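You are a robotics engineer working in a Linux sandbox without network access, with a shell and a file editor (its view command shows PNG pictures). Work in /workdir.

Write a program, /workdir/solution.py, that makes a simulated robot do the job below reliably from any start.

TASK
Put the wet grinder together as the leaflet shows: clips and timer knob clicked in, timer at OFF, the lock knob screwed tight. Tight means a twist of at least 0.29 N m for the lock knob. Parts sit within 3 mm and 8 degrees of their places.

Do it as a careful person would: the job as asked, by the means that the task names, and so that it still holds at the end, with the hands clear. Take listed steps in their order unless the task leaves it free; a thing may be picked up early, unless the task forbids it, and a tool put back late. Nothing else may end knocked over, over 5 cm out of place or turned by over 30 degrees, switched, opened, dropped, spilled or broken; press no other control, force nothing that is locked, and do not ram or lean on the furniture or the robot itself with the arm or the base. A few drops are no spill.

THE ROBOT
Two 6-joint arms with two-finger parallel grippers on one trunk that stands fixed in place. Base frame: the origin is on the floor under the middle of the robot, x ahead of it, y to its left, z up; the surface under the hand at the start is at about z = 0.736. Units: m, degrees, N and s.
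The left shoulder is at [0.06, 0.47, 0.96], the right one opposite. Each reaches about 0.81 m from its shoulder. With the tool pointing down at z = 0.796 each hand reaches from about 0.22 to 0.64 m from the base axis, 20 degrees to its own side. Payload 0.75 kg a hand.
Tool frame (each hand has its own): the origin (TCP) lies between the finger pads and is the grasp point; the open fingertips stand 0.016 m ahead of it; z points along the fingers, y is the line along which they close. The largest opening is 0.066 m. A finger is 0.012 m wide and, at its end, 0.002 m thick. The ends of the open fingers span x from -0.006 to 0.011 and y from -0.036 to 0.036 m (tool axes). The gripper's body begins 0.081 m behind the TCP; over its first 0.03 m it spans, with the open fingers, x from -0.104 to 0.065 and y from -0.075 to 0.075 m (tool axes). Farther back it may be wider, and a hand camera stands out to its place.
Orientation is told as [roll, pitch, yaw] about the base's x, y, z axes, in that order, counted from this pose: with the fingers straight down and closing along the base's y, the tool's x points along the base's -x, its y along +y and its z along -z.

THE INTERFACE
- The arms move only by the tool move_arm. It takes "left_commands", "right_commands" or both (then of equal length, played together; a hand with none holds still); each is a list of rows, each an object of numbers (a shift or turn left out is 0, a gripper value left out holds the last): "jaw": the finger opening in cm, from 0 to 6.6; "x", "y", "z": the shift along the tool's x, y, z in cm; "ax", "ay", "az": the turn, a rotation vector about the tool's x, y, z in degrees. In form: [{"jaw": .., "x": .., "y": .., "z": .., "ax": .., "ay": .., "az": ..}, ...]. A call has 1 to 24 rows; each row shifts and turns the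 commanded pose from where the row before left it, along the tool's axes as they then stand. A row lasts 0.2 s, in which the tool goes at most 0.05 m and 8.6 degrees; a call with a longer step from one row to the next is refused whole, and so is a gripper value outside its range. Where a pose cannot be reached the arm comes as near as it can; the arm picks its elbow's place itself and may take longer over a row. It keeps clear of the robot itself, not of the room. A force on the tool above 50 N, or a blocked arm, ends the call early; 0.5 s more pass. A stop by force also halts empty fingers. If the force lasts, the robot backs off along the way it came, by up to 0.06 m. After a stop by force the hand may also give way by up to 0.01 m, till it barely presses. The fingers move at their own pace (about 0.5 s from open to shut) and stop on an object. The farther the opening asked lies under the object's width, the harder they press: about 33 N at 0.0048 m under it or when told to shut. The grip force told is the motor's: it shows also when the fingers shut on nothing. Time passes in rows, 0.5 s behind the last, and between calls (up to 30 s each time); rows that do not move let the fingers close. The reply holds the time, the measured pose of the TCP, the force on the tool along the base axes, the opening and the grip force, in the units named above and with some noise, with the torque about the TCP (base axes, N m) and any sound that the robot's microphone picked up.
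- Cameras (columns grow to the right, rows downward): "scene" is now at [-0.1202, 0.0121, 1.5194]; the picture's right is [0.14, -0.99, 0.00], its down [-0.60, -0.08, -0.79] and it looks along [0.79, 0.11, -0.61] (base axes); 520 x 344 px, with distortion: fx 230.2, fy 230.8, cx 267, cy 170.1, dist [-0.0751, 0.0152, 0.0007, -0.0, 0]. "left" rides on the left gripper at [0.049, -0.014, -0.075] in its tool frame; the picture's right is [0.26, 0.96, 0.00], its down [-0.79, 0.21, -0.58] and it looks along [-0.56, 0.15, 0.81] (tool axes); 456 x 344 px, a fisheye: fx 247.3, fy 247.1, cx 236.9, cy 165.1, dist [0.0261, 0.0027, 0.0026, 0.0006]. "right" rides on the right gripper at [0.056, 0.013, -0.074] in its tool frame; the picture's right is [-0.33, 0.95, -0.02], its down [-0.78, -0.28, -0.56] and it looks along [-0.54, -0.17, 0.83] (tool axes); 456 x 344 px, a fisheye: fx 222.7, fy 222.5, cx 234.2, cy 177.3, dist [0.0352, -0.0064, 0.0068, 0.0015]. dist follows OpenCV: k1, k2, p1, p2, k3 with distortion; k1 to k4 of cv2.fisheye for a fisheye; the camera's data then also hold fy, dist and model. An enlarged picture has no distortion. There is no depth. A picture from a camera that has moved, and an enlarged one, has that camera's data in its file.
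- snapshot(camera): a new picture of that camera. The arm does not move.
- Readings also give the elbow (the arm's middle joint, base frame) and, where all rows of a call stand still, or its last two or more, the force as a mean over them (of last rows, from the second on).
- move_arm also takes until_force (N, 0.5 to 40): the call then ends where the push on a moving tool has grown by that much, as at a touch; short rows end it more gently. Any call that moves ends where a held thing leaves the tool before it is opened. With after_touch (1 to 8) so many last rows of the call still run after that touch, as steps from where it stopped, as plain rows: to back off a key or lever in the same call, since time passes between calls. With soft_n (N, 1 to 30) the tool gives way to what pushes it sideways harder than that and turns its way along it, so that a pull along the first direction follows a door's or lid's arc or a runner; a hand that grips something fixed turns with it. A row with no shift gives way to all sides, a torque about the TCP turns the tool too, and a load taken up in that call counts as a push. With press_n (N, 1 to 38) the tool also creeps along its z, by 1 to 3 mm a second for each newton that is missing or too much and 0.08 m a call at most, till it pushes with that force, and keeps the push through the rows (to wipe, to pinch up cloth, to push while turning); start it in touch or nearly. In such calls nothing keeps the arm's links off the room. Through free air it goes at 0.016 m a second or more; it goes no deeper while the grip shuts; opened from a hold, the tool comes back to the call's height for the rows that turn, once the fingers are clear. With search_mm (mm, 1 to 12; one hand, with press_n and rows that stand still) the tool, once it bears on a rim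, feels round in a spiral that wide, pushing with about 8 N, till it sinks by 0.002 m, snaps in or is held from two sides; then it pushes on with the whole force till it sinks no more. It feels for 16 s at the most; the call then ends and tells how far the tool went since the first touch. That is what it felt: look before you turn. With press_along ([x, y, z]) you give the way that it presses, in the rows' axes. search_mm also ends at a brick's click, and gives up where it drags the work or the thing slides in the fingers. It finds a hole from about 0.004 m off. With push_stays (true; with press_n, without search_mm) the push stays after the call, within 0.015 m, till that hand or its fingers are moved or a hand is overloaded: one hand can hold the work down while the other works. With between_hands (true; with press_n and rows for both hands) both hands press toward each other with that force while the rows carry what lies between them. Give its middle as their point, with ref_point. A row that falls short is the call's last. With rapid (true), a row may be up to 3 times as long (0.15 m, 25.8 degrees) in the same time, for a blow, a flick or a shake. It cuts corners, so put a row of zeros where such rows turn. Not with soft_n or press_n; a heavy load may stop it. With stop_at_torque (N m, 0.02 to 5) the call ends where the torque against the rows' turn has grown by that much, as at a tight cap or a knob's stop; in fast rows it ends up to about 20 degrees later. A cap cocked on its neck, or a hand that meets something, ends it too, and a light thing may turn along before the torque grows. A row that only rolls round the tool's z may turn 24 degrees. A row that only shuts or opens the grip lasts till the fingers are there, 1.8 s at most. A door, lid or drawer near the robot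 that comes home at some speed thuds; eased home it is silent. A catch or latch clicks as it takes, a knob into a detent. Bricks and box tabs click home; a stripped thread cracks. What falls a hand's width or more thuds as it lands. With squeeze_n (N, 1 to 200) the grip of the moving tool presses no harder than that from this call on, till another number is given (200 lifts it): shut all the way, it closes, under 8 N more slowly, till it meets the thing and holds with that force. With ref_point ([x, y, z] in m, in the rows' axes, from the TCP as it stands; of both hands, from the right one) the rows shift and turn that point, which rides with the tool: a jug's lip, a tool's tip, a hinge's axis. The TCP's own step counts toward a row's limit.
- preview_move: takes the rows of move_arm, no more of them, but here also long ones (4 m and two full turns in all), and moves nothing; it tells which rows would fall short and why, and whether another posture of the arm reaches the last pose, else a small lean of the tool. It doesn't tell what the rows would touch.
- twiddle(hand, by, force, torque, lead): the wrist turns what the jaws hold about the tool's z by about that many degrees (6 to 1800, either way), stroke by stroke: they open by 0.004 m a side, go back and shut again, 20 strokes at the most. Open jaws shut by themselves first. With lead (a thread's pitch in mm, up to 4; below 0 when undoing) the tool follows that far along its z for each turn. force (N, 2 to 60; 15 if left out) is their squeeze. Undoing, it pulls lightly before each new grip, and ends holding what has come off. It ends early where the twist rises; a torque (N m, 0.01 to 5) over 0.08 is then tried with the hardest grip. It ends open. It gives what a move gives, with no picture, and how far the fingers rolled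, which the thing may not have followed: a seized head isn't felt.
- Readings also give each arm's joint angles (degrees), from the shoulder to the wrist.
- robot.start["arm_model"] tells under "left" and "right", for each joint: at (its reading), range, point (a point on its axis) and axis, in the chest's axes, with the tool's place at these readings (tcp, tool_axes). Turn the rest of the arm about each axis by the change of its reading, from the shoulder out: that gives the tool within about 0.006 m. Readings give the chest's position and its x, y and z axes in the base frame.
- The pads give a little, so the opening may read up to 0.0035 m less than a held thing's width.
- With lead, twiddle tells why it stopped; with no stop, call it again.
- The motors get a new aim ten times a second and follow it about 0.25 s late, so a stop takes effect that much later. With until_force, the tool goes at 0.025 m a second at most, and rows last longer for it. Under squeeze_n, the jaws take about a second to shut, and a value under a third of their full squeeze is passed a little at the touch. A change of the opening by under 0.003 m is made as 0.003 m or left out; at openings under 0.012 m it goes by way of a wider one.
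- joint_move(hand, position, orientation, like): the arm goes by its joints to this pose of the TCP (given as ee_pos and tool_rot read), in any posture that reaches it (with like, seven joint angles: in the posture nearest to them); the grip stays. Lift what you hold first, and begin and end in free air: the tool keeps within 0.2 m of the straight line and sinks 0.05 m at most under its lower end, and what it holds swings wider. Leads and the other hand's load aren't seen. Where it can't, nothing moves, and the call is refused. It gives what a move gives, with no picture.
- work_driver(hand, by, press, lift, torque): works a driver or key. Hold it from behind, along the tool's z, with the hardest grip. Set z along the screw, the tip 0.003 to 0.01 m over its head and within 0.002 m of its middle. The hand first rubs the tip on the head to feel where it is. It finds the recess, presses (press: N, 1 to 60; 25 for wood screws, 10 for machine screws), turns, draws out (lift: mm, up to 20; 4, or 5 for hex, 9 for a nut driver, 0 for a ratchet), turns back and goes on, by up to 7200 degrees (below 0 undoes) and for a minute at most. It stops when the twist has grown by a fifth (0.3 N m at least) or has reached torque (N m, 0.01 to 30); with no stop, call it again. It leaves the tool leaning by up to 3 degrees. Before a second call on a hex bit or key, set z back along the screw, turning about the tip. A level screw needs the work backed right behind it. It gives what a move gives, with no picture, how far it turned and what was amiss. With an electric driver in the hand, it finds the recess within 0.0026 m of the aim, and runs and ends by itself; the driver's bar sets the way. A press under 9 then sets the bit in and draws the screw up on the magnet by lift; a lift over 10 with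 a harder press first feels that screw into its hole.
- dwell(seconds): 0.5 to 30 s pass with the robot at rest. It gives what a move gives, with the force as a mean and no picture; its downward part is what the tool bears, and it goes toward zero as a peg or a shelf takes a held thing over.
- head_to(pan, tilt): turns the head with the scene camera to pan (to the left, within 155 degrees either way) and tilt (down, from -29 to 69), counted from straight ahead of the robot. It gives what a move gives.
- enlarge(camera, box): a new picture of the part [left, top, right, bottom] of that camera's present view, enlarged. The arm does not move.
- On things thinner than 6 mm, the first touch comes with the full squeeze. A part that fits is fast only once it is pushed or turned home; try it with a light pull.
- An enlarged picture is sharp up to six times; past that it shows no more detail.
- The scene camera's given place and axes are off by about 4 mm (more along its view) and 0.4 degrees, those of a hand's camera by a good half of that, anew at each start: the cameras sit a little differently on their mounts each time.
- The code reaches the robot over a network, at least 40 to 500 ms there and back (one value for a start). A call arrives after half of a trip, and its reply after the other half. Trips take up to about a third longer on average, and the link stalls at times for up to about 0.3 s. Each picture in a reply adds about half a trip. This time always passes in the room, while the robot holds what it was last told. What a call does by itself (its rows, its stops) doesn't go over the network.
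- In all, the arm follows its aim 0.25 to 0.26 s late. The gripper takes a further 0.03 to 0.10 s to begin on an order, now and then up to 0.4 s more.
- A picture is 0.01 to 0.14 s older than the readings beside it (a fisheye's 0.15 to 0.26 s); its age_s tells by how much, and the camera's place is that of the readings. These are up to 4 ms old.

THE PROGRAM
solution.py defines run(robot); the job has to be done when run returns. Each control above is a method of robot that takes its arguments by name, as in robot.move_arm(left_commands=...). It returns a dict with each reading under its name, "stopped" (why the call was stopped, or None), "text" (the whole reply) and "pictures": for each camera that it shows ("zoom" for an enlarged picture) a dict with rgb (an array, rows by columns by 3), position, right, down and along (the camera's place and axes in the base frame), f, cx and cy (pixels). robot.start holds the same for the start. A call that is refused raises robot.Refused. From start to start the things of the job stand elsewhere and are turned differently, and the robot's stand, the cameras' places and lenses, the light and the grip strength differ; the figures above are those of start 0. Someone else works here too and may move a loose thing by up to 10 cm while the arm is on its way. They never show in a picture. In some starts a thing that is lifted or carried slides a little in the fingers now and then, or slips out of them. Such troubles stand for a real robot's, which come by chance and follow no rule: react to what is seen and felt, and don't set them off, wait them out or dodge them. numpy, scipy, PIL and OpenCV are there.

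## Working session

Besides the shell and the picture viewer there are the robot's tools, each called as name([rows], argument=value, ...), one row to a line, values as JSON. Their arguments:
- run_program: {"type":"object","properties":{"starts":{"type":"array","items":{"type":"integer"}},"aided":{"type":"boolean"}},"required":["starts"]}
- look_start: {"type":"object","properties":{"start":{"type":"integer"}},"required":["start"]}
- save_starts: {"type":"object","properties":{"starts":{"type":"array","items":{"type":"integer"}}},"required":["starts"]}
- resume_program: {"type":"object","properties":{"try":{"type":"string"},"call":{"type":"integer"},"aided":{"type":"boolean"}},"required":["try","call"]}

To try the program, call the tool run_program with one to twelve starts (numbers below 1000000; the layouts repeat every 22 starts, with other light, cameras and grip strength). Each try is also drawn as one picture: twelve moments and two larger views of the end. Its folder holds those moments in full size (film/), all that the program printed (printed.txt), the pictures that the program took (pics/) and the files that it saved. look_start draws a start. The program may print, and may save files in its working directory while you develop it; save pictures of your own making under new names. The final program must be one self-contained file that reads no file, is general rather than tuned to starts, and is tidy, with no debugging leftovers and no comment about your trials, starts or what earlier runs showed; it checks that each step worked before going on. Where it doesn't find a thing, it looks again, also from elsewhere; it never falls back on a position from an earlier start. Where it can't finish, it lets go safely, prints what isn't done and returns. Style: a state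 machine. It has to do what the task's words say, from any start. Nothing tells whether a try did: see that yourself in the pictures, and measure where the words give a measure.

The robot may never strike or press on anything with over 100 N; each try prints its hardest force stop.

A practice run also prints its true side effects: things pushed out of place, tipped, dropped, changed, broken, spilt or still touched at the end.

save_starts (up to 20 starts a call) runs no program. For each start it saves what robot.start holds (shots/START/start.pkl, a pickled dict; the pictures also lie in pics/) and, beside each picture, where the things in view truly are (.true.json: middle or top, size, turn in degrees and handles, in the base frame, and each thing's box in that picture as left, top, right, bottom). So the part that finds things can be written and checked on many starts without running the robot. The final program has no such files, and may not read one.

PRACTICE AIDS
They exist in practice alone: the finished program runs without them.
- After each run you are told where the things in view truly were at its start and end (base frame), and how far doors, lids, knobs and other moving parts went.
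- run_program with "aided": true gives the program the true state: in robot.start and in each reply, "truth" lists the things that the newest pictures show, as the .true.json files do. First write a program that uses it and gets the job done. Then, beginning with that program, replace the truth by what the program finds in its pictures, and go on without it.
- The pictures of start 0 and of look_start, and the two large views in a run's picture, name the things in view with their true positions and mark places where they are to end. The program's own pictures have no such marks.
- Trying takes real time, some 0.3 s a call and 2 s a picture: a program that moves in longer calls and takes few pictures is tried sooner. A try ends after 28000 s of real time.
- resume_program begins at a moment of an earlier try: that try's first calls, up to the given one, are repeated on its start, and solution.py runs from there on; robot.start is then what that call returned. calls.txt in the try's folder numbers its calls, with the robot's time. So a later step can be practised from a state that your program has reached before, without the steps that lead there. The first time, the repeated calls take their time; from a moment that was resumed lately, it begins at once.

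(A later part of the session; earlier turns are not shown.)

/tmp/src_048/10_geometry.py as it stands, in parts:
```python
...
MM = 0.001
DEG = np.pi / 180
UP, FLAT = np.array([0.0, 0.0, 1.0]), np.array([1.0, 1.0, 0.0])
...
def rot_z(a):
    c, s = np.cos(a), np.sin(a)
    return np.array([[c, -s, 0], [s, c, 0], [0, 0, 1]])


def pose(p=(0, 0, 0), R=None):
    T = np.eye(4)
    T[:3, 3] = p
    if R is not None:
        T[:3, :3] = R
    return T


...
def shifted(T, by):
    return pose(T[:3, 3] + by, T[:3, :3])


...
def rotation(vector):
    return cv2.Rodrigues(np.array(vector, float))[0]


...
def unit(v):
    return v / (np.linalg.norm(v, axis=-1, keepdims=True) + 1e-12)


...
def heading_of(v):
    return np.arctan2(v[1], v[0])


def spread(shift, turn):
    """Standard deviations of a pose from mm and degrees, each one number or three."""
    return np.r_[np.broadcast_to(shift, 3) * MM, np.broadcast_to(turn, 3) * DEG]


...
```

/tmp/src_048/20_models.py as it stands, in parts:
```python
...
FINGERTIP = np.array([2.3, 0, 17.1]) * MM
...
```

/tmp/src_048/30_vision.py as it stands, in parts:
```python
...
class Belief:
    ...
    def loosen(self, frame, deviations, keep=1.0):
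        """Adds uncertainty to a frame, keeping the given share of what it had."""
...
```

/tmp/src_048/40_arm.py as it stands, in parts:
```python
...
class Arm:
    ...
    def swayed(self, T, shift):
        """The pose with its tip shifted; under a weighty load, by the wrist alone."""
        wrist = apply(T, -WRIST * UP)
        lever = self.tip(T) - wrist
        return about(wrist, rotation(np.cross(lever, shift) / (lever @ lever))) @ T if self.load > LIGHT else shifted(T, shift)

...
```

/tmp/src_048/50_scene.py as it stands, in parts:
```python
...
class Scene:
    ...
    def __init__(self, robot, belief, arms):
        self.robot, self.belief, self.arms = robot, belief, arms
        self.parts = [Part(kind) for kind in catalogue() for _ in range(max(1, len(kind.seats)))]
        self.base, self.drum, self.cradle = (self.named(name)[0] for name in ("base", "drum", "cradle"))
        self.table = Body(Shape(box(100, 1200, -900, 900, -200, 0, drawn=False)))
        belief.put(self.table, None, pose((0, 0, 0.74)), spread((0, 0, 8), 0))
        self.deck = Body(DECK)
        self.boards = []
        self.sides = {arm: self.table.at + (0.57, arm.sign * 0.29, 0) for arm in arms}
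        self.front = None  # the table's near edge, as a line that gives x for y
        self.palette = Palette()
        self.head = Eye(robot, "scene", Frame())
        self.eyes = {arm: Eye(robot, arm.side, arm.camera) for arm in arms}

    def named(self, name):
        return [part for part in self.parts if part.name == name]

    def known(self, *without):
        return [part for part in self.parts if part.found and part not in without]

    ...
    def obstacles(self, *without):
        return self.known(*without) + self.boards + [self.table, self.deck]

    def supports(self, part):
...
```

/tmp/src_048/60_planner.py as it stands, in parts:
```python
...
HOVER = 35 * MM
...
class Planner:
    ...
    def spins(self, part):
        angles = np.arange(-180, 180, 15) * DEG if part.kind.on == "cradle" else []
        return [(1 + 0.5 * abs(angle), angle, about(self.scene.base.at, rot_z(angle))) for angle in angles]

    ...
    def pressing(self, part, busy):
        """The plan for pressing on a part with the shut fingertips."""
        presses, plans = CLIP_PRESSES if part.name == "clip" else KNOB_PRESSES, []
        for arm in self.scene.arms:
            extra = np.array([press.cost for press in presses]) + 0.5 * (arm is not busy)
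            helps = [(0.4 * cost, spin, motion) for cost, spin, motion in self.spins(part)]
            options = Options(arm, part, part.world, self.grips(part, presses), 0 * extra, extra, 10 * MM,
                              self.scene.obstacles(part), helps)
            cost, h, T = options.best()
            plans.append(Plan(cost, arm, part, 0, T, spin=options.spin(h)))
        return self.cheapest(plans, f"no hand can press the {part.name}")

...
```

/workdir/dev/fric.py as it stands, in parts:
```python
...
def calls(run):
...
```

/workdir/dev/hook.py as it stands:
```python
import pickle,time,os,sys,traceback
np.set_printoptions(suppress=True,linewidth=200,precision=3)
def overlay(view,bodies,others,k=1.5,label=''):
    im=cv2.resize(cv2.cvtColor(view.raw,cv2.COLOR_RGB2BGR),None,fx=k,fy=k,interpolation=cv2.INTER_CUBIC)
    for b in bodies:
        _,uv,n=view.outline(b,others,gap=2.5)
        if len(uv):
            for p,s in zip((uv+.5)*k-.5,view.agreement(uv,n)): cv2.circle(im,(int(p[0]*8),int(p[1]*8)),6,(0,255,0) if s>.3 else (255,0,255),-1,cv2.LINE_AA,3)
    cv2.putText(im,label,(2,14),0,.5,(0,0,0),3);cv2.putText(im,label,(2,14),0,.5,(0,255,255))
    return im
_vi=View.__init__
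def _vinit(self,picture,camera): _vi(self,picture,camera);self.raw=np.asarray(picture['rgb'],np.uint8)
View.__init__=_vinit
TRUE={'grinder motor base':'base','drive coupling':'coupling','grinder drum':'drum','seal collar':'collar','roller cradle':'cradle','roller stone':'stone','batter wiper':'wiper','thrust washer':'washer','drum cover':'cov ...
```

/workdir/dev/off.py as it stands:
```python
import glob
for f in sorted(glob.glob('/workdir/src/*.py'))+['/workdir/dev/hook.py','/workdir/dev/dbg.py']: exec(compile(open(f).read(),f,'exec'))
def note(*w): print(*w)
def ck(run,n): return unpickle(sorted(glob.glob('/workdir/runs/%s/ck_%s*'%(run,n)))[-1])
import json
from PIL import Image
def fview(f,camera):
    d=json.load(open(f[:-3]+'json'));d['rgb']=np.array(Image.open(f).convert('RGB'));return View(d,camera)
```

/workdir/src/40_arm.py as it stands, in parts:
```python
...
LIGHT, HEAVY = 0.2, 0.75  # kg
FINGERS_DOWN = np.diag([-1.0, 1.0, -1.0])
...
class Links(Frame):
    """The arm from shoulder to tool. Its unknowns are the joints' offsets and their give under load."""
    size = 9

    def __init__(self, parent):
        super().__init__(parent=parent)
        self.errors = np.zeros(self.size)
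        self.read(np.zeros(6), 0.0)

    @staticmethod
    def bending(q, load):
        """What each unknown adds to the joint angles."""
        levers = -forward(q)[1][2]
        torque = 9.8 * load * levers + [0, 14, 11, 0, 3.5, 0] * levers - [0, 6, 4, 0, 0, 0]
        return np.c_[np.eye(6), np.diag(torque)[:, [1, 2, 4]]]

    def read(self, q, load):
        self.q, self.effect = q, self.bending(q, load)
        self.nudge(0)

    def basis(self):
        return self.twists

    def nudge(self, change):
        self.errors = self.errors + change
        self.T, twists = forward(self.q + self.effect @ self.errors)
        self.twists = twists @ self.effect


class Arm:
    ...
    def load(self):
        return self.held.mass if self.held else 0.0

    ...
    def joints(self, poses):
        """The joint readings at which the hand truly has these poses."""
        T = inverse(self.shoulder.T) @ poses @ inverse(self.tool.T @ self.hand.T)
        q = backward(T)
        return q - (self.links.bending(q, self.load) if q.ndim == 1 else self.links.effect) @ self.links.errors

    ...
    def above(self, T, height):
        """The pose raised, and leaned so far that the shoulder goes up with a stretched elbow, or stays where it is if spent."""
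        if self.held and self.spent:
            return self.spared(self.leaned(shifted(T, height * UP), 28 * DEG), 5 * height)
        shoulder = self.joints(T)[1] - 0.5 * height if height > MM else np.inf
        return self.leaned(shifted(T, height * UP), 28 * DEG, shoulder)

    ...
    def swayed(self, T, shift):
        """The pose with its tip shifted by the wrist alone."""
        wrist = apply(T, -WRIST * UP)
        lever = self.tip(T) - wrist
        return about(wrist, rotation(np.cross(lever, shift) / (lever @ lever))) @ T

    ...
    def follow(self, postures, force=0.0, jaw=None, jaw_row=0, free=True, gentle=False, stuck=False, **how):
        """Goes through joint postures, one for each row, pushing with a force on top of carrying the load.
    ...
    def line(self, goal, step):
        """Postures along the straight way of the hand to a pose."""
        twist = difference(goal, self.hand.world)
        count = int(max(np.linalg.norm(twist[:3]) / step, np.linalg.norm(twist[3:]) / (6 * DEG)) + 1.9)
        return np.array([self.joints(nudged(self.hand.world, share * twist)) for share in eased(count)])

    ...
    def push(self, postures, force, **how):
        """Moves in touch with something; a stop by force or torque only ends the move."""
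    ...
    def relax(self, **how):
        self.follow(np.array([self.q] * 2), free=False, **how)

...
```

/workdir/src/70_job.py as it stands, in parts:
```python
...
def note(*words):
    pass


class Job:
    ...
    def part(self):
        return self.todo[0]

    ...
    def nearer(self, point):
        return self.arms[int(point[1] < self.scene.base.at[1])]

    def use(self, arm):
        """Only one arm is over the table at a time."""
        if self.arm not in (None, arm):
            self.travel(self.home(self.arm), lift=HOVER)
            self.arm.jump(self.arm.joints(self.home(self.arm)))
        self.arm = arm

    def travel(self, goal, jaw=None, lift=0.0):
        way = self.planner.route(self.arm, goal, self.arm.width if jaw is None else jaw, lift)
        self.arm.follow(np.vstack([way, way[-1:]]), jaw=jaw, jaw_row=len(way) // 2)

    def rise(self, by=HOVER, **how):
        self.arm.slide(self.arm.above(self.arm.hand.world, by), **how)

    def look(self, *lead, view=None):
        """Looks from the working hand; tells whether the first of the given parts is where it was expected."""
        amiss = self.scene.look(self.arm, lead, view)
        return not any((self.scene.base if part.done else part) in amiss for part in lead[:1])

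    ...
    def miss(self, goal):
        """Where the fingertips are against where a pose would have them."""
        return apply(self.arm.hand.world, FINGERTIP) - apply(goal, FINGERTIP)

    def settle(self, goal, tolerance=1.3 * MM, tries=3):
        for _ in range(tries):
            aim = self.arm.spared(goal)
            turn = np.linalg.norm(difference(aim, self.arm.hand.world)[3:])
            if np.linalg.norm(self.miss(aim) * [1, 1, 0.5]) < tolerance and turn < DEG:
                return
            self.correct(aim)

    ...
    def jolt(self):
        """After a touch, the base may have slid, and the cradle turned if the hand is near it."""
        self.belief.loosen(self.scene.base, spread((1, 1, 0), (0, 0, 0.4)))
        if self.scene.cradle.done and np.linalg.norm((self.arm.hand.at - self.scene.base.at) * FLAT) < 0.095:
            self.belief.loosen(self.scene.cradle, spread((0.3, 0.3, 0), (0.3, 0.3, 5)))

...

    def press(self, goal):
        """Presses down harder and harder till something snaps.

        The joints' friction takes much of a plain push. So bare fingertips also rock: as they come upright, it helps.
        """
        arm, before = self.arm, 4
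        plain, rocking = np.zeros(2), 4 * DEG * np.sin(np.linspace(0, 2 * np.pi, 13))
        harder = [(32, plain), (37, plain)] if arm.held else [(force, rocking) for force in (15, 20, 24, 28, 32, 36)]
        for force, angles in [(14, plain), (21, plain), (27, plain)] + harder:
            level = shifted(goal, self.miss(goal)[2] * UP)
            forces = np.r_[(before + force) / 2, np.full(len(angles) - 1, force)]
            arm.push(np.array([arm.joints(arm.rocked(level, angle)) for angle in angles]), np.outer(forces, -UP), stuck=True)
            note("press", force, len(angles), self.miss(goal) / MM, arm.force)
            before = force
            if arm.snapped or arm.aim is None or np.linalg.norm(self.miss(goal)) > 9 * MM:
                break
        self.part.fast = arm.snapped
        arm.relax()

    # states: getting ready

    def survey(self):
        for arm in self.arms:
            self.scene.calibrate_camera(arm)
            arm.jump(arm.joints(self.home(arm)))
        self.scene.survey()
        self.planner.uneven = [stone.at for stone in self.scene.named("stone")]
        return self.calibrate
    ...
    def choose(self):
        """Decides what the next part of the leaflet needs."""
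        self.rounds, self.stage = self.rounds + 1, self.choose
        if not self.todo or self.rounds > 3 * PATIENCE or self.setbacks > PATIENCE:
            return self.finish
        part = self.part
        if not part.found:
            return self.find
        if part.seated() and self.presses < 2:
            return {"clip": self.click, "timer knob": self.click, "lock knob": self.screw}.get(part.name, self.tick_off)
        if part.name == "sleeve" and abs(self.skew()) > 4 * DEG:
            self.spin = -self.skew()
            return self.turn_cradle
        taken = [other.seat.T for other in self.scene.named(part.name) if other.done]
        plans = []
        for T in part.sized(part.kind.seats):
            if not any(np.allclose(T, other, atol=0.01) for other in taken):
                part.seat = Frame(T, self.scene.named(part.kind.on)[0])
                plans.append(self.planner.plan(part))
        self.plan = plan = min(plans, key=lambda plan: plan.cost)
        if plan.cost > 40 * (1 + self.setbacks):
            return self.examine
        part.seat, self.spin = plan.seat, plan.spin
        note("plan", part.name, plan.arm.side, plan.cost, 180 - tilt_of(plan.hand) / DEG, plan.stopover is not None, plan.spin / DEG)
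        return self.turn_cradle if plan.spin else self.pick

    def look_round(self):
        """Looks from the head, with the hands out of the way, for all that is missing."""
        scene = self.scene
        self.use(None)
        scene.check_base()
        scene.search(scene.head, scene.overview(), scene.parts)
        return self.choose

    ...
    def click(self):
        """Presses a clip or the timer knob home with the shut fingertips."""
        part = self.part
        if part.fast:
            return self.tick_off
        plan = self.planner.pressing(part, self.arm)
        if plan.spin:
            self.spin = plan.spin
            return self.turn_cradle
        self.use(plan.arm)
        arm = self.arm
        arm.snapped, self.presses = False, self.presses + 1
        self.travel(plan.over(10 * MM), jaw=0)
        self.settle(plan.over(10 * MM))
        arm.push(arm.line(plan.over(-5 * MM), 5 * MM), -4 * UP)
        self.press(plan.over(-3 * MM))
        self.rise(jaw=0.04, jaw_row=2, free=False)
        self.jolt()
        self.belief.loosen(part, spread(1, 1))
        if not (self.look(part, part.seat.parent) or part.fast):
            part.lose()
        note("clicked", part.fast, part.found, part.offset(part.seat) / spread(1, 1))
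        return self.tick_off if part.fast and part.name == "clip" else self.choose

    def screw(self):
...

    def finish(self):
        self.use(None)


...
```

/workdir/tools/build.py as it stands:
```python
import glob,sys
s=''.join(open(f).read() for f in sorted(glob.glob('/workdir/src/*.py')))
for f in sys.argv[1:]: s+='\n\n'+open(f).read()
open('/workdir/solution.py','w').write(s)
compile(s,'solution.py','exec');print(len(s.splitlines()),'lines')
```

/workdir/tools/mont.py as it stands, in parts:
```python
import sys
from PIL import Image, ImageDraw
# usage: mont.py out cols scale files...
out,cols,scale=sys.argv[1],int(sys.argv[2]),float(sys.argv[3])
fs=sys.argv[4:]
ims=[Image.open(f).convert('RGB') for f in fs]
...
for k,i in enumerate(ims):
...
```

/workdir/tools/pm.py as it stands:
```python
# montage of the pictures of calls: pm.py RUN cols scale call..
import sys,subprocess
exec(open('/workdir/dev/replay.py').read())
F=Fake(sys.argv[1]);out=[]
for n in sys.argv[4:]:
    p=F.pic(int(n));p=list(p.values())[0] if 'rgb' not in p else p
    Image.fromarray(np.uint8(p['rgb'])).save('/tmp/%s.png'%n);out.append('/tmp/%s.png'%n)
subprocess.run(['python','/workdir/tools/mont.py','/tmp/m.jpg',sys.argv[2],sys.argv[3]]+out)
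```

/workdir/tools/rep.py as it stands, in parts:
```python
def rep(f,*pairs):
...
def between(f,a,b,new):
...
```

```bash
cd /workdir && PYTHONPATH=tools python - <<'E'
from rep import rep
rep('src/70_job.py','(15, 20, 24, 28, 32, 36)','(27, 32, 36, 40, 43, 46, 49)',
'''            if arm.snapped or arm.aim is None or np.linalg.norm(self.miss(goal)) > 9 * MM:''','''            if arm.snapped or arm.aim is None or arm.force[2] > 42 or np.linalg.norm(self.miss(goal)) > 9 * MM:''')
E
cat > /tmp/x1.py <<'E'
RESUME='/workdir/runs/048_start26/ck_232_click_clip.pkl'
STOP=lambda s,p:p=='wiper'
E
python tools/build.py dev/hook.py dev/dbg.py /tmp/x1.py
```

```text
2689 lines
```

resume_program(try="048_start26", call=232, aided=true)

```text
start 26: the program ran to its end; ended at 718 s after 128 calls; force stops 2, the hardest at 53 N; side effects: the hand isn't clear of wg drum; picture: runs/052_start26/film.png
truly, at the start (base frame, m): grinder motor base middle [0.493, 0.038, 0.844], turned -83.0 degrees; drive coupling middle [0.333, -0.192, 0.75], turned 93.0 degrees; grinder drum middle [0.396, 0.334, 0.788], turned 142.0 degrees; seal collar middle [0.449, -0.215, 0.75], turned 175.0 degrees; roller cradle middle [0.636, -0.195, 0.777], turned -54.0 degrees; roller stone middle [0.51, -0.176, 0.773], turned -80.0 degrees; batter wiper middle [0.627, -0.323, 0.766], turned 101.0 degrees; roller stone middle [0.525, -0.279, 0.772], turned 100.0 degrees; batter wiper middle [0.544, -0.372, 0.766], turned 122.0 degrees; thrust washer middle [0.378, -0.326, 0.749], turned -137.0 degrees; drum cover middle [0.695, 0.332, 0.756], turned 132.0 degrees; axle clip middle [0.425, -0.17, 0.756], turned -25.0 degrees; axle clip middle [0.356, -0.256, 0.75],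 turned -77.0 degrees; lock knob middle [0.405, -0.382, 0.759], turned -122.0 degrees; timer knob middle [0.443, -0.337, 0.757], turned 168.0 degrees; parts board middle [0.512, 0.323, 0.739], turned -89.0 degrees
truly, at the end (base frame, m): grinder motor base middle [0.408, 0.007, 0.844], turned -84.0 degrees; grinder drum middle [0.43, 0.009, 0.874], turned 140.0 degrees; seal collar middle [0.43, 0.009, 0.882], turned 168.0 degrees; roller cradle middle [0.43, 0.009, 0.882], turned 17.0 degrees; roller stone middle [0.386, -0.005, 0.87], turned 16.0 degrees; batter wiper middle [0.627, -0.323, 0.766], turned 101.0 degrees; roller stone middle [0.474, 0.022, 0.87], turned -163.0 degrees; batter wiper middle [0.544, -0.372, 0.766], turned 122.0 degrees; pressure sleeve middle [0.505, 0.412, 0.753], turned -171.0 degrees; thrust washer middle [0.377, -0.326, 0.749], turned -137.0 degrees; drum cover middle [0.695, 0.332, 0.756], turned 132.0 degrees; axle clip middle [0.359, -0.013, 0.889], turned 16.0 degrees; axle clip middle [0.501, 0.03, 0.889], turned -162.0 degrees; lock knob middle [0.405, -0.382, 0.759], turned -122.0 degrees; timer knob middle [0.442, -0.337, 0.757], turned 168.0 degrees; parts board middle [0.524, -0.274, 0.741], turned -80.0 degrees
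left: ['wiper']
```

```bash
cd /workdir && grep -E "press|clicked|SOUND|plan|snug|insert|seated|TROUBLE|stopped" runs/052_start26/log.txt | cut -c1-150; python dev/prs.py 052
```

```text
241 494s press 14 2 [-1.3, 2.4, -3.9] [14.3, 15.4, 15.5]
242 496s press 21 2 [-1.8, 2.4, -4.1] [6.0, 9.3, 18.3]
243 497s press 27 2 [-1.7, 2.3, -4.3] [7.7, 11.4, 23.4]
244 500s press 27 13 [-2.9, 2.3, -4.6] [4.8, 8.2, 24.7]
245 503s press 32 13 [-3.5, 2.2, -4.8] [-5.1, -5.9, 23.6]
246 506s press 36 13 [-3.8, 2.4, -4.9] [4.9, 8.3, 33.4]
247 510s press 40 13 [-4.0, 2.4, -5.0] [3.4, 5.6, 35.8]
248 513s press 43 13 [-4.1, 2.5, -5.1] [3.7, 6.5, 39.7]
249 516s press 46 13 [-4.4, 2.3, -5.2] [11.1, 14.7, 45.9]
252 519s clicked False True [0.3, -0.4, 1.6, -1.0, 0.1, -2.5]
258 527s press 14 2 [-0.4, 1.4, -3.3] [4.9, 7.2, 11.7]
259 528s press 21 2 [-0.5, 1.3, -3.5] [8.8, 13.1, 18.4]
260 529s press 27 2 [-1.8, 0.8, -3.9] [14.0, 19.8, 26.2]
261 532s press 27 13 [-2.1, 1.3, -3.9] [-2.2, -2.1, 19.6]
262 536s press 32 13 [-1.9, 1.3, -4.3] [1.4, 4.2, 28.2]
263 539s press 36 13 [-2.3, 1.5, -4.5] [4.5, 5.9, 32.5]
264 542s press 40 13 [-2.3, 1.5, -4.7] [4.7, 7.4, 37.9]
265 545s press 43 13 [-2.3, 1.6, -4.8] [4.3, 6.8, 40.3]
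266 549s press 46 13 [-2.3, 1.6, -4.9] [1.8, 1.6, 41.6]
267 552s the right arm was stopped: stopped in row 13 (right hand): the force on the tool
267 552s press 49 13 [-1.9, 2.2, -2.3] [0.4, 0.5, 1.1]
271 556s clicked False True [0.8, -0.8, 1.8, -1.5, -0.5, -1.0]
271 556s plan clip right 3.8 7.3 False 0.0
285 579s == insert clip cpu 8 mem 485
286 580s insert 0 [-0.474, -0.419, -0.139] [-17.9, -23.1, 3.2]
287 582s snug 1 -0.077 [-0.052, -0.065, 0.364] [-21.5, -29.2, -2.1]
288 583s snug 3 -0.095 [-0.133, -0.04, -0.143] [-6.5, -9.2, 6.7]
289 584s snug 5 0.9 [0.9, 0.5, 1.8] [10.3, 11.1, -1.2]
293 588s seated clip True [-0.0, 0.1, 1.9, 0.0, 0.5, 1.1]
297 599s press 14 2 [-0.9, -0.6, -3.5] [4.2, 6.4, 10.2]
298 600s press 21 2 [-0.5, -0.5, -4.1] [1.4, 3.0, 17.0]
299 601s press 27 2 [-1.0, -0.7, -4.7] [12.5, 16.1, 28.2]
300 604s press 27 13 [-2.3, -0.3, -4.9] [5.1, 4.9, 23.9]
301 608s press 32 13 [-2.6, -0.5, -5.1] [-2.6, -1.5, 25.5]
302 611s press 36 13 [-2.6, -0.2, -5.4] [14.6, 17.6, 36.8]
303 614s press 40 13 [-2.6, -0.5, -5.8] [7.2, 10.3, 38.6]
304 616s the right arm was stopped: stopped in row 4 (right hand): the force on the tool 
304 616s press 43 13 [-4.1, 1.2, -3.6] [2.3, 6.4, 3.3]
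308 619s clicked False True [-0.3, -0.3, 1.9, -0.5, 0.2, 2.1]
311 624s press 14 2 [-0.4, -0.2, -3.9] [11.2, 14.9, 18.1]
312 625s press 21 2 [-0.4, -0.4, -4.1] [8.4, 9.2, 22.0]
313 626s press 27 2 [-1.3, -0.6, -4.6] [9.3, 10.6, 25.1]
314 629s press 27 13 [-1.6, -1.1, -4.8] [5.1, 7.9, 25.7]
315 632s press 32 13 [-2.1, -1.4, -5.1] [5.4, 5.2, 31.1]
316 636s press 36 13 [-2.3, -1.3, -5.3] [6.8, 7.2, 33.9]
317 639s press 40 13 [-2.5, -1.6, -5.6] [0.0, 0.8, 36.4]
318 642s SOUND ['heard: snap']
318 642s press 43 13 [-2.4, -1.4, -6.0] [-0.4, -1.5, 35.6]
321 645s clicked True True [-0.5, -0.2, 1.7, -0.2, 0.7, 2.0]
321 645s plan clip right 1.8 31.7 False 0.0
335 668s == insert clip cpu 14 mem 485
336 670s insert 0 [-0.083, -0.673, 0.728] [6.1, 4.9, 15.1]
340 674s seated clip True [1.0, 0.9, 0.8, 0.2, 0.2, -2.6]
352 703s press 14 2 [0.1, -0.2, -3.0] [-1.4, -2.1, 9.0]
353 704s press 21 2 [-0.0, -1.6, -3.1] [12.9, 16.6, 19.8]
354 705s press 27 2 [-0.0, -2.1, -3.4] [3.6, 5.5, 19.5]
355 708s press 27 13 [0.5, -2.1, -3.8] [-5.4, -10.5, 17.9]
356 712s press 32 13 [0.7, -2.3, -4.1] [6.6, 6.0, 28.5]
357 715s SOUND ['heard: snap']
357 715s press 36 13 [0.8, -2.7, -4.3] [9.7, 11.1, 36.1]
360 718s clicked True True [-0.6, 0.4, 1.8, 0.2, -1.1, -1.5]
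052 26 | 232 | s1.015 | r+0.2 z+2 st+1.7 +1.2 | F | 46 | miss | [-0.3 -5.  -5.2] | ['False']
052 26 | 252 | s1.015 | r+0.2 z+2 st+1.7 +1.2 | r-0.3 z+2 st+1.2 +0.3 | F | 49 | miss | [-1.1 -2.7 -2.3] | ['False']
052 26 | 293 | s1.015 | r-0.3 z+2 st-0.6 +0.3 | r+0.2 z+2 st+0.8 -0.6 | F | 43 | miss | [ 0.6 -4.2 -3.6] | ['False']
052 26 | 308 | s1.015 | r+0.2 z+2 st+0.8 -0.6 | r+0.2 z+1 st+1.7 +0.3 | F | 43 | miss | [ 2.3 -1.6 -6. ] | ['True']
052 26 | 349 | s1.015 | r+0.4 z+2 st+2.4 +1.7 | r+0.2 z+1 st+1.3 +1.0 | F | 36 | miss | [-0.1  2.8 -4.3] | ['True']
```

```bash
cd /workdir && cp /tmp/src_048/40_arm.py /tmp/src_048/70_job.py src/ && grep -n "^def \|^class " src/10_geometry.py && PYTHONPATH=tools python - <<'E'
from rep import rep,between
rep('src/40_arm.py','''        """The pose with its tip shifted; under a weighty load, by the wrist alone."""''','''        """The pose with its tip shifted by the wrist alone."""''',
''' @ T if self.load > LIGHT else shifted(T, shift)''',''' @ T''')
rep('src/50_scene.py','''        self.boards = []
        self.sides''','''        self.boards = []
        self.helper = None  # the arm that holds the work down while the other works
        self.sides''',
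'''        return self.known(*without) + self.boards + [self.table, self.deck]
''','''        hand = [self.helper.palm, *self.helper.fingers] if self.helper else []
        return self.known(*without) + self.boards + [self.table, self.deck] + hand
''')
rep('src/60_planner.py','''        for arm in self.scene.arms:
            extra = np.array([press.cost for press in presses]) + 0.5 * (arm is not busy)
            helps = [(0.4 * cost, spin, motion) for cost, spin, motion in self.spins(part)]
''','''        helps = [(0.4 * cost, spin, motion) for cost, spin, motion in self.spins(part) if not self.scene.helper]
        for arm in (arm for arm in self.scene.arms if arm is not self.scene.helper):
            extra = np.array([press.cost for press in presses]) + 0.5 * (arm is not busy)
''','''    @staticmethod
    def cheapest(''','''    def steadying(self, arm, stone):
        """The pose in which shut fingertips rest on a stone's outer end, leaning away from the other hand."""
        outward = unit((stone.at - self.scene.cradle.at) * FLAT)
        R = rotation(25 * DEG * np.cross(UP, outward)) @ rot_z(heading_of(outward) - arm.sign * np.pi / 2) @ FINGERS_DOWN
        return pose(stone.at + stone.scale * (12 * outward + 28 * UP) * MM - R @ FINGERTIP, R)

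    @staticmethod
    def cheapest(''')
between('src/70_job.py','    def press(self, goal):','    # states: getting ready','''    def touch(self, goal):
        """Brings the shut fingertips down onto what they meet in a pose."""
        over = self.arm.above(goal, 10 * MM)
        self.travel(over, jaw=0)
        self.settle(over)
        self.arm.push(self.arm.line(shifted(goal, -5 * MM * UP), 5 * MM), -4 * UP)

    def press(self, goal, most=46):
        """Presses down harder and harder till something snaps."""
        arm, before = self.arm, 4
        for force in (force for force in (14, 21, 27, 32, 37, 42, 46) if force <= most):
            q = arm.joints(shifted(goal, self.miss(goal)[2] * UP))
            q[1:3] = arm.q[1:3]
            arm.push(np.array([q, q]), np.outer([(before + force) / 2, force], -UP))
            note("press", force, self.miss(goal) / MM, arm.force)
            before = force
            if arm.snapped or arm.aim is None or np.linalg.norm(arm.force) > 44 or np.linalg.norm(self.miss(goal)) > 9 * MM:
                break
        self.part.fast = arm.snapped
        arm.relax()

    def dismiss_helper(self):
        helper = self.scene.helper
        if helper:
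            self.use(helper)
            self.scene.helper = None
            helper.relax()
            self.rise(jaw=0.04, jaw_row=2, free=False)
            self.jolt()
            self.look(self.scene.cradle)

''')
between('src/70_job.py','''        plan = self.planner.pressing(part, self.arm)''','''        self.rise(jaw=0.04''','''        unsteady = part.name == "clip" and not self.scene.helper
        if unsteady and self.presses:
            return self.steady_cradle
        plan = self.planner.pressing(part, self.arm)
        if plan.spin:
            self.spin = plan.spin
            return self.turn_cradle
        self.use(plan.arm)
        self.arm.snapped, self.presses = False, self.presses + 1
        self.touch(plan.over(0))
        self.press(plan.over(-3 * MM), 32 if unsteady else 46)
''')
rep('src/70_job.py','''        return self.tick_off if part.fast and part.name == "clip" else self.choose
''','''        self.dismiss_helper()
        return self.tick_off if part.fast and part.name == "clip" else self.choose

    def steady_cradle(self):
        """Under a stiff clip the cradle tips, and the axle takes the push. So the other hand holds the far stone down."""
        scene, clip = self.scene, self.part
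        stone = max(scene.named("stone"), key=lambda stone: np.linalg.norm(stone.at - clip.at))
        arm = self.nearer(stone.at)
        self.spin = arm.sign * np.pi / 2 - heading_of(stone.at - scene.base.at)
        if abs(self.spin) > 15 * DEG:
            return self.turn_cradle
        self.use(arm)
        self.travel(arm.above(self.planner.steadying(arm, stone), HOVER), jaw=0)
        self.look(scene.cradle)
        self.touch(self.planner.steadying(arm, stone))
        arm.follow(np.array([arm.q] * 2), np.outer([10, 20], -UP), free=False)
        self.jolt()
        scene.helper, self.arm = arm, None
        return self.click
''','''self.presses < 2:''','''self.presses < 3:''',
'''            self.use(None)
        if self.scene.base.found:''','''        self.dismiss_helper()
        self.use(None)
        if self.scene.base.found:''',
'''    def finish(self):
''','''    def finish(self):
        self.dismiss_helper()
''',
'''        self.arm.snapped, self.presses = False, self.presses + 1
''','''        self.arm.snapped, self.presses = False, self.presses + 1
        if self.scene.helper:
            self.travel(plan.over(HOVER), jaw=0.04)
            self.belief.loosen(part, spread((0.5, 0.5, 3), 1))
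            self.look(part, part.seat.parent)
''')
E
python tools/build.py dev/hook.py dev/dbg.py /tmp/x1.py
```

```text
19:def rot_x(a):
24:def rot_y(a):
29:def rot_z(a):
34:def pose(p=(0, 0, 0), R=None):
42:def inverse(T):
46:def apply(T, points):
50:def shifted(T, by):
54:def about(point, R):
59:def rotation(vector):
63:def nudged(T, twist):
68:def difference(A, B):
73:def unit(v):
77:def wrap(a, period=2 * np.pi):
81:def yaw_of(T):
85:def tilt_of(T):
89:def heading_of(v):
93:def spread(shift, turn):
100:class Block:
141:class Round:
217:class Shape:
269:def box(x0, x1, y0, y1, z0, z1, **how):
273:def loft(*levels, **how):
278:def cushion(x0, x1, half_y, radius, levels, **how):
2726 lines
```

resume_program(try="048_start26", call=232, aided=true)

```text
start 26: the program ran to its end; ended at 478 s after 0 calls; force stops 0; side effects: the hand isn't clear of wg base; picture: runs/053_start26/film.png
truly, at the start (base frame, m): grinder motor base middle [0.493, 0.038, 0.844], turned -83.0 degrees; drive coupling middle [0.333, -0.192, 0.75], turned 93.0 degrees; grinder drum middle [0.396, 0.334, 0.788], turned 142.0 degrees; seal collar middle [0.449, -0.215, 0.75], turned 175.0 degrees; roller cradle middle [0.636, -0.195, 0.777], turned -54.0 degrees; roller stone middle [0.51, -0.176, 0.773], turned -80.0 degrees; batter wiper middle [0.627, -0.323, 0.766], turned 101.0 degrees; roller stone middle [0.525, -0.279, 0.772], turned 100.0 degrees; batter wiper middle [0.544, -0.372, 0.766], turned 122.0 degrees; thrust washer middle [0.378, -0.326, 0.749], turned -137.0 degrees; drum cover middle [0.695, 0.332, 0.756], turned 132.0 degrees; axle clip middle [0.425, -0.17, 0.756], turned -25.0 degrees; axle clip middle [0.356, -0.256, 0.75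], turned -77.0 degrees; lock knob middle [0.405, -0.382, 0.759], turned -122.0 degrees; timer knob middle [0.443, -0.337, 0.757], turned 168.0 degrees; parts board middle [0.512, 0.323, 0.739], turned -89.0 degrees
truly, at the end (base frame, m): grinder motor base middle [0.408, 0.007, 0.844], turned -84.0 degrees; grinder drum middle [0.429, 0.008, 0.874], turned 138.0 degrees; seal collar middle [0.429, 0.008, 0.882], turned 159.0 degrees; roller cradle middle [0.429, 0.008, 0.882], turned -114.0 degrees; roller stone middle [0.449, 0.053, 0.87], turned -115.0 degrees; batter wiper middle [0.627, -0.323, 0.766], turned 101.0 degrees; roller stone middle [0.41, -0.035, 0.87], turned 65.0 degrees; batter wiper middle [0.544, -0.372, 0.766], turned 122.0 degrees; pressure sleeve middle [0.505, 0.412, 0.753], turned -171.0 degrees; thrust washer middle [0.377, -0.326, 0.749], turned -137.0 degrees; drum cover middle [0.695, 0.332, 0.756], turned 132.0 degrees; axle clip middle [0.425, -0.17, 0.756], turned -25.0 degrees; axle clip middle [0.398, -0.06, 0.89], turned 66.0 degrees; lock knob middle [0.405, -0.382, 0.759], turned -122.0 degrees; timer knob middle [0.442, -0.337, 0.757], turned 168.0 degrees; parts board middle [0.524, -0.274, 0.741], turned -80.0 degrees
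Traceback (most recent call last):
  File "solution.py", line 2715, in run
    AFTER(JOB) if AFTER else JOB.run(getattr(JOB,JOB.now))
                             ~~~~~~~^^^^^^^^^^^^^^^^^^^^^^
  File "solution.py", line 2015, in run
    state = self.step(state)
  File "solution.py", line 2692, in _step
    try: return state()
                ~~~~~^^
  File "solution.py", line 2483, in click
    unsteady = part.name == "clip" and not self.scene.helper
                                           ^^^^^^^^^^^^^^^^^
AttributeError: 'Scene' object has no attribute 'helper'

left: ['clip']
```

```bash
cd /workdir && grep -E "press|clicked|SOUND|plan|snug|insert|seated|TROUBLE|stopped|steady|turned" runs/053_start26/log.txt | cut -c1-150; python dev/prs.py 053
```

```text
(no output)
```

```bash
cd /workdir && echo "Scene.helper=None" >> dev/dbg.py && python tools/build.py dev/hook.py dev/dbg.py /tmp/x1.py
```

```text
2727 lines
```

resume_program(try="048_start26", call=232, aided=true)

```text
start 26: the program ran to its end; ended at 793 s after 203 calls; force stops 2, the hardest at 50 N; side effects: none; picture: runs/054_start26/film.png
truly, at the start (base frame, m): grinder motor base middle [0.493, 0.038, 0.844], turned -83.0 degrees; drive coupling middle [0.333, -0.192, 0.75], turned 93.0 degrees; grinder drum middle [0.396, 0.334, 0.788], turned 142.0 degrees; seal collar middle [0.449, -0.215, 0.75], turned 175.0 degrees; roller cradle middle [0.636, -0.195, 0.777], turned -54.0 degrees; roller stone middle [0.51, -0.176, 0.773], turned -80.0 degrees; batter wiper middle [0.627, -0.323, 0.766], turned 101.0 degrees; roller stone middle [0.525, -0.279, 0.772], turned 100.0 degrees; batter wiper middle [0.544, -0.372, 0.766], turned 122.0 degrees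; thrust washer middle [0.378, -0.326, 0.749], turned -137.0 degrees; drum cover middle [0.695, 0.332, 0.756], turned 132.0 degrees; axle clip middle [0.425, -0.17, 0.756], turned -25.0 degrees; axle clip middle [0.356, -0.256, 0.75], turned -77.0 degrees; lock knob middle [0.405, -0.382, 0.759], turned -122.0 degrees; timer knob middle [0.443, -0.337, 0.757], turned 168.0 degrees; parts board middle [0.512, 0.323, 0.739], turned -89.0 degrees
truly, at the end (base frame, m): grinder motor base middle [0.408, 0.007, 0.844], turned -84.0 degrees; grinder drum middle [0.429, 0.008, 0.874], turned 139.0 degrees; seal collar middle [0.43, 0.009, 0.882], turned 146.0 degrees; roller cradle middle [0.429, 0.009, 0.882], turned 90.0 degrees; roller stone middle [0.43, -0.036, 0.87], turned 90.0 degrees; batter wiper middle [0.627, -0.323, 0.766], turned 101.0 degrees; roller stone middle [0.429, 0.054, 0.87], turned -90.0 degrees; batter wiper middle [0.544, -0.372, 0.766], turned 122.0 degrees; pressure sleeve middle [0.505, 0.412, 0.753], turned -171.0 degrees; thrust washer middle [0.377, -0.326, 0.749], turned -137.0 degrees; drum cover middle [0.695, 0.332, 0.756], turned 132.0 degrees; axle clip middle [0.43, -0.065, 0.889], turned 91.0 degrees; axle clip middle [0.429, 0.083, 0.889], turned -90.0 degrees; lock knob middle [0.405, -0.382, 0.759], turned -122.0 degrees; timer knob middle [0.442, -0.337, 0.757], turned 168.0 degrees; parts board middle [0.512, 0.323, 0.739], turned -89.0 degrees
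the fingers did not get hold of the clip
left: ['wiper']
```

```bash
cd /workdir && grep -E "press|clicked|SOUND|plan|snug|insert|seated|TROUBLE|stopped|steady|turned" runs/054_start26/log.txt | cut -c1-150; python dev/prs.py 054
```

```text
241 495s press 14 [-1.3, 2.5, -4.1] [2.3, 4.0, 11.5]
242 496s press 21 [-1.7, 2.4, -4.3] [13.8, 20.0, 22.3]
243 497s press 27 [-2.4, 1.6, -4.2] [16.3, 22.2, 27.6]
244 498s press 32 [-2.6, 1.3, -4.4] [18.4, 23.7, 32.5]
247 500s clicked False True [0.2, -0.3, 1.5, -0.7, 0.1, -2.4]
247 500s == steady_cradle clip cpu 2 mem 484
257 515s turned -4.7
257 515s == steady_cradle clip cpu 4 mem 484
271 540s press 14 [-0.4, 0.3, -3.6] [11.0, 12.5, 12.6]
272 541s press 21 [-0.2, 0.1, -4.3] [4.9, 6.1, 16.9]
273 542s press 27 [-1.5, 0.1, -4.8] [8.6, 9.4, 21.3]
274 543s press 32 [-1.6, 0.2, -5.8] [-10.3, -9.5, 18.3]
275 544s press 37 [-1.9, 0.2, -6.2] [20.6, 23.8, 36.4]
278 547s clicked False True [0.1, 0.8, 2.7, 0.3, 1.4, -1.1]
283 555s == steady_cradle clip cpu 7 mem 484
293 572s press 14 [1.1, 1.2, -3.8] [8.2, 11.4, 13.2]
294 573s press 21 [0.1, 1.2, -4.9] [15.0, 16.8, 21.6]
295 574s press 27 [0.6, 1.2, -5.4] [12.9, 15.9, 25.8]
296 575s press 32 [-1.8, 1.2, -5.9] [-2.4, -1.9, 20.4]
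297 576s the right arm was stopped: stopped in row 2 (right hand): the force on the tool 
297 576s press 37 [-3.3, 2.3, -4.6] [-11.9, -14.1, -3.4]
301 580s clicked False True [-1.3, 0.1, 2.1, -0.5, 4.4, -2.3]
306 588s plan clip left 2.5 32.5 False 0.0
312 601s TROUBLE the fingers did not get hold of the clip
316 608s plan clip left 4.5 32.4 False 0.0
333 634s == insert clip cpu 16 mem 484
334 636s insert 0 [-1.2, -1.1, -0.4] [12.8, -13.1, 14.6]
335 637s snug 1 0.198 [-0.574, 0.182, 0.886] [11.7, -16.7, -2.9]
336 638s snug 3 0.403 [-1.7, 0.4, 1.1] [9.5, -12.2, -2.8]
337 640s snug 5 1.0 [-1.1, 0.9, 1.8] [-10.6, 5.0, -2.1]
341 644s seated clip True [1.3, 0.4, 1.9, 0.2, 0.1, 0.5]
350 661s turned 69.2
356 672s press 14 [-0.4, -0.1, -2.7] [6.7, -10.5, 17.6]
357 673s press 21 [-0.5, -0.1, -2.9] [-8.3, 9.6, 12.8]
358 674s press 27 [-0.5, 0.3, -3.2] [0.4, -1.2, 20.5]
359 675s SOUND ['heard: snap']
359 675s press 32 [-1.6, 1.0, -3.1] [4.8, -7.3, 26.9]
362 678s clicked True True [0.7, 0.3, 0.9, 0.2, -0.5, -0.0]
362 678s plan clip right 2.9 3.8 False -105.0
370 692s turned -35.9
370 692s plan clip right 1.4 3.8 False 0.0
384 718s == insert clip cpu 26 mem 484
385 722s insert 0 [0.4, 0.9, -4.5] [14.0, 17.9, 11.4]
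389 725s seated clip True [0.1, 0.5, -0.0, -0.3, 0.3, -2.0]
392 731s press 14 [0.8, 0.8, -3.1] [6.0, 7.9, 16.2]
393 732s press 21 [0.9, -0.0, -3.6] [9.5, 9.8, 22.0]
394 733s press 27 [0.4, -0.4, -4.0] [10.8, 14.4, 28.0]
395 734s press 32 [-1.2, -0.8, -4.3] [14.6, 17.3, 32.7]
398 737s clicked False True [-0.0, 0.2, 0.3, -0.3, 0.9, -1.7]
398 737s == steady_cradle clip cpu 27 mem 484
406 750s turned -5.6
406 750s == steady_cradle clip cpu 29 mem 484
421 775s press 14 [-0.1, -0.1, -4.4] [8.1, 9.5, 12.5]
422 776s press 21 [-0.3, -0.1, -5.6] [13.0, 14.3, 20.5]
423 778s press 27 [-0.8, -0.2, -6.1] [-0.9, -0.7, 18.8]
424 778s press 32 [-1.3, -0.2, -6.6] [-3.7, -4.4, 19.4]
425 780s press 37 [-1.4, -0.2, -7.0] [13.2, 14.8, 32.3]
426 781s SOUND ['heard: snap']
426 781s the right arm was stopped: stopped in row 2 (right hand): the force on the tool 
426 781s press 42 [-1.7, -0.5, -6.2] [-6.7, -5.8, -0.4]
430 784s clicked True True [-0.8, -0.8, 2.6, -0.8, -1.0, 0.4]
054 26 | 232 | s1.015 | r+0.2 z+2 st+1.2 +1.8 | F | 32 | miss | [-0.1 -2.9 -4.4] | ['False']
054 26 | 264 | s1.015 | r-0.0 z+2 st+2.2 +3.2 | r+0.9 z+4 st+1.2 -0.8 | F | 37 | miss | [-0.3 -1.9 -6.2] | ['False']
054 26 | 288 | s1.014 | r-0.1 z+2 st+0.2 +1.2 | r-1.0 z+4 st-0.8 -0.8 | F | 37 | miss | [-2.3 -3.3 -4.6] | ['False']
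054 26 | 350 | s1.015 | r-0.3 z+1 st+1.7 +4.6 | r+0.7 z+1 st+1.7 +3.9 | F | 32 | miss | [ 1.8 -0.6 -3.1] | ['True']
054 26 | 389 | s1.014 | r+0.4 z+2 st-0.4 +1.0 | r+0.9 z+2 st-0.4 -0.4 | F | 32 | miss | [ 1.3 -0.6 -4.3] | ['False']
054 26 | 415 | s1.014 | r+1.0 z+2 st+0.2 +1.2 | r+1.0 z+4 st+0.2 -0.8 | F | 42 | miss | [ 0.5 -1.7 -6.2] | ['True']
```

```bash
cd /workdir && python - <<'E'
import pickle,numpy as np
np.set_printoptions(suppress=True,precision=2,linewidth=200)
C=pickle.load(open('/workdir/runs/054_start26/calls.pkl','rb'))
for n,k,kw,r in C:
    if n in range(239,246) or n in range(262,277) or n in range(354,361) or n in range(419,427):
        if k in('snapshot','enlarge'): continue
        s='left' if 'left_commands' in kw else 'right'
        print(n,s,len(kw.get(s+'_commands',[])),r[s+'_ee_pos'],r[s+'_tool_rot'],'F',r[s+'_contact_force'],'M',r[s+'_moment'],r[s+'_joint angles'],r['left_contact_force'] if s=='right' else '',r['left_ee_pos'][2])
E
python tools/pm.py 054_start26 3 1 260 266 278 362 398 430
```

```text
239 right 2 [0.3979, -0.051, 0.9296] [0.0, 0.1, 61.8] F [19.0, 24.3, 1.3] M [-0.28, 0.3, -0.04] [51.1, 40.3, 0.0, 53.7, -0.1, 86.2, -10.7] [-2.0, 1.9, 2.7] 1.0772
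240 right 4 [0.399, -0.051, 0.913] [-0.1, -0.1, 61.8] F [9.7, 13.9, 15.6] M [-0.36, 0.2, 0.05] [51.0, 40.7, 0.0, 56.1, -0.1, 83.1, -10.8] [-1.2, 1.8, 3.3] 1.0772
241 right 2 [0.399, -0.0509, 0.9129] [-0.1, -0.3, 61.7] F [2.3, 4.0, 11.5] M [0.12, -0.21, -0.01] [51.0, 40.6, 0.0, 56.3, 0.0, 82.8, -10.7] [-0.9, 1.9, 2.7] 1.0772
242 right 2 [0.3986, -0.0511, 0.9127] [0.0, -0.3, 61.7] F [13.8, 20.0, 22.3] M [-0.25, 0.31, -0.04] [51.0, 40.5, 0.0, 56.6, 0.0, 82.7, -10.7] [-1.7, 1.6, 3.3] 1.0772
243 right 2 [0.3979, -0.0518, 0.9128] [0.0, -0.1, 61.8] F [16.3, 22.2, 27.6] M [-0.34, 0.16, -0.03] [51.0, 40.4, 0.0, 56.8, 0.0, 82.7, -10.8] [-1.2, 2.7, 2.9] 1.0772
244 right 2 [0.3977, -0.0521, 0.9126] [0.0, -0.2, 61.6] F [18.4, 23.7, 32.5] M [-0.2, 0.23, 0.04] [51.0, 40.3, 0.0, 57.0, 0.0, 82.6, -10.6] [-1.4, 1.4, 3.1] 1.0772
245 right 2 [0.3977, -0.0514, 0.9134] [-0.1, -0.4, 61.7] F [-0.4, -0.9, 1.7] M [-0.09, 0.22, 0.01] [51.1, 40.2, 0.0, 57.1, -0.1, 82.4, -10.6] [-1.6, 1.4, 2.2] 1.0772
262 left 4 [0.4303, 0.0731, 0.9214] [-23.8, -1.3, -2.2] F [0.6, -2.7, 5.6] M [0.29, 0.26, -0.15] [40.6, 29.4, 0.0, 77.6, 20.9, 58.5, 29.3]  0.9214
263 left 4 [0.4302, 0.072, 0.9105] [-24.5, -1.6, -1.9] F [6.5, -4.6, 15.5] M [0.2, 0.39, -0.23] [40.6, 29.9, 0.0, 79.3, 21.9, 55.8, 28.3]  0.9105
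264 left 2 [0.4297, 0.0723, 0.9102] [-24.8, -1.4, -1.5] F [11.8, -8.0, 19.3] M [0.1, 0.27, -0.13] [40.5, 29.7, 0.0, 79.8, 22.3, 55.4, 28.3]  0.9102
265 right 17 [0.4296, -0.0653, 0.9499] [1.3, -0.3, -90.4] F [-17.9, -19.9, -3.5] M [-0.31, 0.28, 0.01] [48.0, 42.3, 0.0, 46.2, -1.1, 90.8, 138.3] [10.1, -6.6, 18.9] 0.9097
267 right 5 [0.4299, -0.0649, 0.9292] [0.9, 0.3, -90.0] F [4.0, 5.9, 6.7] M [-0.41, 0.2, -0.01] [47.8, 42.3, 0.0, 50.1, -0.5, 86.7, 137.7] [10.7, -6.8, 18.7] 0.9097
268 right 2 [0.4294, -0.0655, 0.9389] [1.6, 0.4, -90.4] F [17.5, 18.4, 1.7] M [-0.23, 0.33, 0.05] [47.9, 41.5, 0.0, 49.8, -0.9, 87.4, 138.4] [10.0, -6.3, 19.4] 0.9097
269 right 2 [0.4297, -0.0654, 0.9315] [1.2, 0.0, -90.2] F [-11.2, -12.3, -2.5] M [0.21, -0.25, -0.02] [47.9, 42.1, 0.0, 50.0, -0.9, 87.0, 138.1] [8.8, -7.4, 19.0] 0.9097
270 right 4 [0.4298, -0.066, 0.9156] [0.9, -0.3, -90.2] F [7.3, 9.2, 13.6] M [-0.27, 0.36, -0.02] [47.8, 42.8, 0.0, 51.9, -0.9, 84.9, 138.1] [9.0, -8.2, 18.3] 0.9102
271 right 2 [0.4293, -0.0661, 0.9155] [0.8, -0.4, -90.2] F [11.0, 12.5, 12.6] M [0.0, -0.08, 0.01] [47.9, 42.8, 0.0, 51.9, -0.8, 85.0, 138.1] [10.0, -7.6, 18.9] 0.9102
272 right 2 [0.4295, -0.0663, 0.9148] [0.8, -0.3, -90.2] F [4.9, 6.1, 16.9] M [-0.07, 0.01, -0.01] [47.8, 42.7, 0.0, 52.2, -0.8, 84.8, 138.1] [9.1, -7.1, 19.8] 0.9104
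273 right 2 [0.4282, -0.0663, 0.9143] [0.6, -0.4, -90.2] F [8.6, 9.4, 21.3] M [0.45, -0.17, 0.04] [47.9, 42.7, 0.0, 52.3, -0.7, 84.9, 138.1] [9.9, -5.9, 18.3] 0.9105
274 right 2 [0.4281, -0.0662, 0.9133] [0.7, -0.3, -90.2] F [-10.3, -9.5, 18.3] M [0.42, -0.39, -0.03] [47.9, 42.6, 0.0, 52.6, -0.7, 84.5, 138.1] [7.5, -5.5, 20.1] 0.9113
275 right 2 [0.4278, -0.0662, 0.9129] [0.6, -0.3, -90.2] F [20.6, 23.8, 36.4] M [0.0, 0.31, -0.04] [47.9, 42.6, 0.0, 52.7, -0.6, 84.5, 138.1] [9.1, -5.8, 19.8] 0.9115
276 right 3 [0.4282, -0.0658, 0.9153] [0.8, -0.2, -90.1] F [-2.3, -1.9, 0.6] M [-0.05, 0.15, 0.01] [47.9, 42.5, 0.0, 52.5, -0.7, 84.6, 138.1] [6.1, -4.5, 17.6] 0.9108
354 left 2 [0.3624, 0.0262, 0.9273] [0.1, -0.6, -16.5] F [-7.4, 10.5, -0.5] M [-0.31, -0.22, 0.04] [55.9, 39.6, 0.0, 55.5, -0.4, 84.6, 39.4]  0.9273
355 left 4 [0.3615, 0.0271, 0.9137] [0.3, -0.3, -16.8] F [-7.1, 9.3, 7.0] M [-0.24, 0.02, 0.11] [55.9, 39.9, 0.0, 57.5, -0.4, 82.6, 39.1]  0.9137
356 left 2 [0.3623, 0.0267, 0.9133] [0.2, -0.5, -16.9] F [6.7, -10.5, 17.6] M [0.32, 0.43, 0.05] [55.9, 39.9, 0.0, 57.5, -0.5, 82.3, 39.1]  0.9133
357 left 2 [0.3621, 0.0268, 0.9131] [0.1, -0.6, -16.9] F [-8.3, 9.6, 12.8] M [-0.29, -0.16, 0.04] [55.9, 39.8, 0.0, 57.8, -0.5, 82.0, 39.0]  0.9131
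358 left 2 [0.3621, 0.0272, 0.9128] [0.0, -0.7, -17.0] F [0.4, -1.2, 20.5] M [-0.45, -0.08, -0.01] [55.9, 39.6, 0.0, 58.2, -0.5, 81.7, 38.9]  0.9128
359 left 2 [0.3611, 0.0279, 0.9129] [0.0, -0.5, -16.9] F [4.8, -7.3, 26.9] M [-0.46, -0.21, -0.02] [55.9, 39.4, 0.0, 58.6, -0.3, 81.6, 38.9]  0.9129
360 left 2 [0.3611, 0.0275, 0.9134] [-0.1, -0.6, -16.9] F [5.4, -8.8, 5.9] M [0.31, 0.14, 0.03] [55.9, 39.3, 0.0, 58.6, -0.3, 81.6, 38.9]  0.9134
419 right 2 [0.4293, -0.0656, 0.9332] [0.7, 0.2, -89.1] F [-21.1, -21.4, -5.8] M [0.34, -0.24, -0.02] [47.7, 42.2, 0.0, 49.6, -0.3, 87.5, 136.8] [10.2, -7.7, 16.4] 0.9095
420 right 5 [0.4284, -0.0669, 0.9158] [0.4, -0.1, -89.1] F [2.2, 2.8, 10.2] M [-0.29, 0.31, 0.0] [47.7, 42.5, 0.0, 52.4, -0.4, 84.9, 136.8] [9.2, -7.4, 17.4] 0.9102
421 right 2 [0.429, -0.0667, 0.9153] [0.6, -0.1, -89.1] F [8.1, 9.5, 12.5] M [-0.16, 0.19, 0.03] [47.7, 42.5, 0.0, 52.5, -0.4, 84.6, 136.8] [9.2, -8.1, 17.5] 0.9104
422 right 2 [0.4288, -0.0667, 0.9141] [0.6, 0.0, -89.1] F [13.0, 14.3, 20.5] M [-0.25, 0.1, -0.02] [47.7, 42.4, 0.0, 52.9, -0.4, 84.3, 136.8] [8.5, -6.7, 17.2] 0.9106
423 right 2 [0.4283, -0.0668, 0.9136] [0.5, 0.0, -89.1] F [-0.9, -0.7, 18.8] M [0.31, -0.39, 0.0] [47.7, 42.4, 0.0, 53.0, -0.3, 84.3, 136.8] [8.0, -7.5, 18.3] 0.9108
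424 right 2 [0.4278, -0.0668, 0.9131] [0.5, 0.0, -89.2] F [-3.7, -4.4, 19.4] M [0.47, -0.35, 0.03] [47.7, 42.3, 0.0, 53.2, -0.3, 84.1, 136.9] [9.4, -6.4, 17.8] 0.9115
425 right 2 [0.4277, -0.0668, 0.9127] [0.5, 0.0, -89.4] F [13.2, 14.8, 32.3] M [0.04, -0.03, 0.04] [47.8, 42.3, 0.0, 53.3, -0.3, 84.0, 137.2] [8.6, -6.1, 17.5] 0.9116
426 right 2 [0.4273, -0.0671, 0.9135] [0.6, 0.0, -89.4] F [-6.7, -5.8, -0.4] M [-0.04, 0.09, 0.01] [47.8, 42.0, 0.0, 53.6, -0.4, 83.9, 137.2] [-2.7, 1.0, -0.7] 0.9118Traceback (most recent call last):
  File "/workdir/tools/pm.py", line 4, in <module>
    F=Fake(sys.argv[1]);out=[]
  File "<string>", line 8, in __init__
FileNotFoundError: [Errno 2] No such file or directory: '/workdir/shots/26/start.pkl'
```

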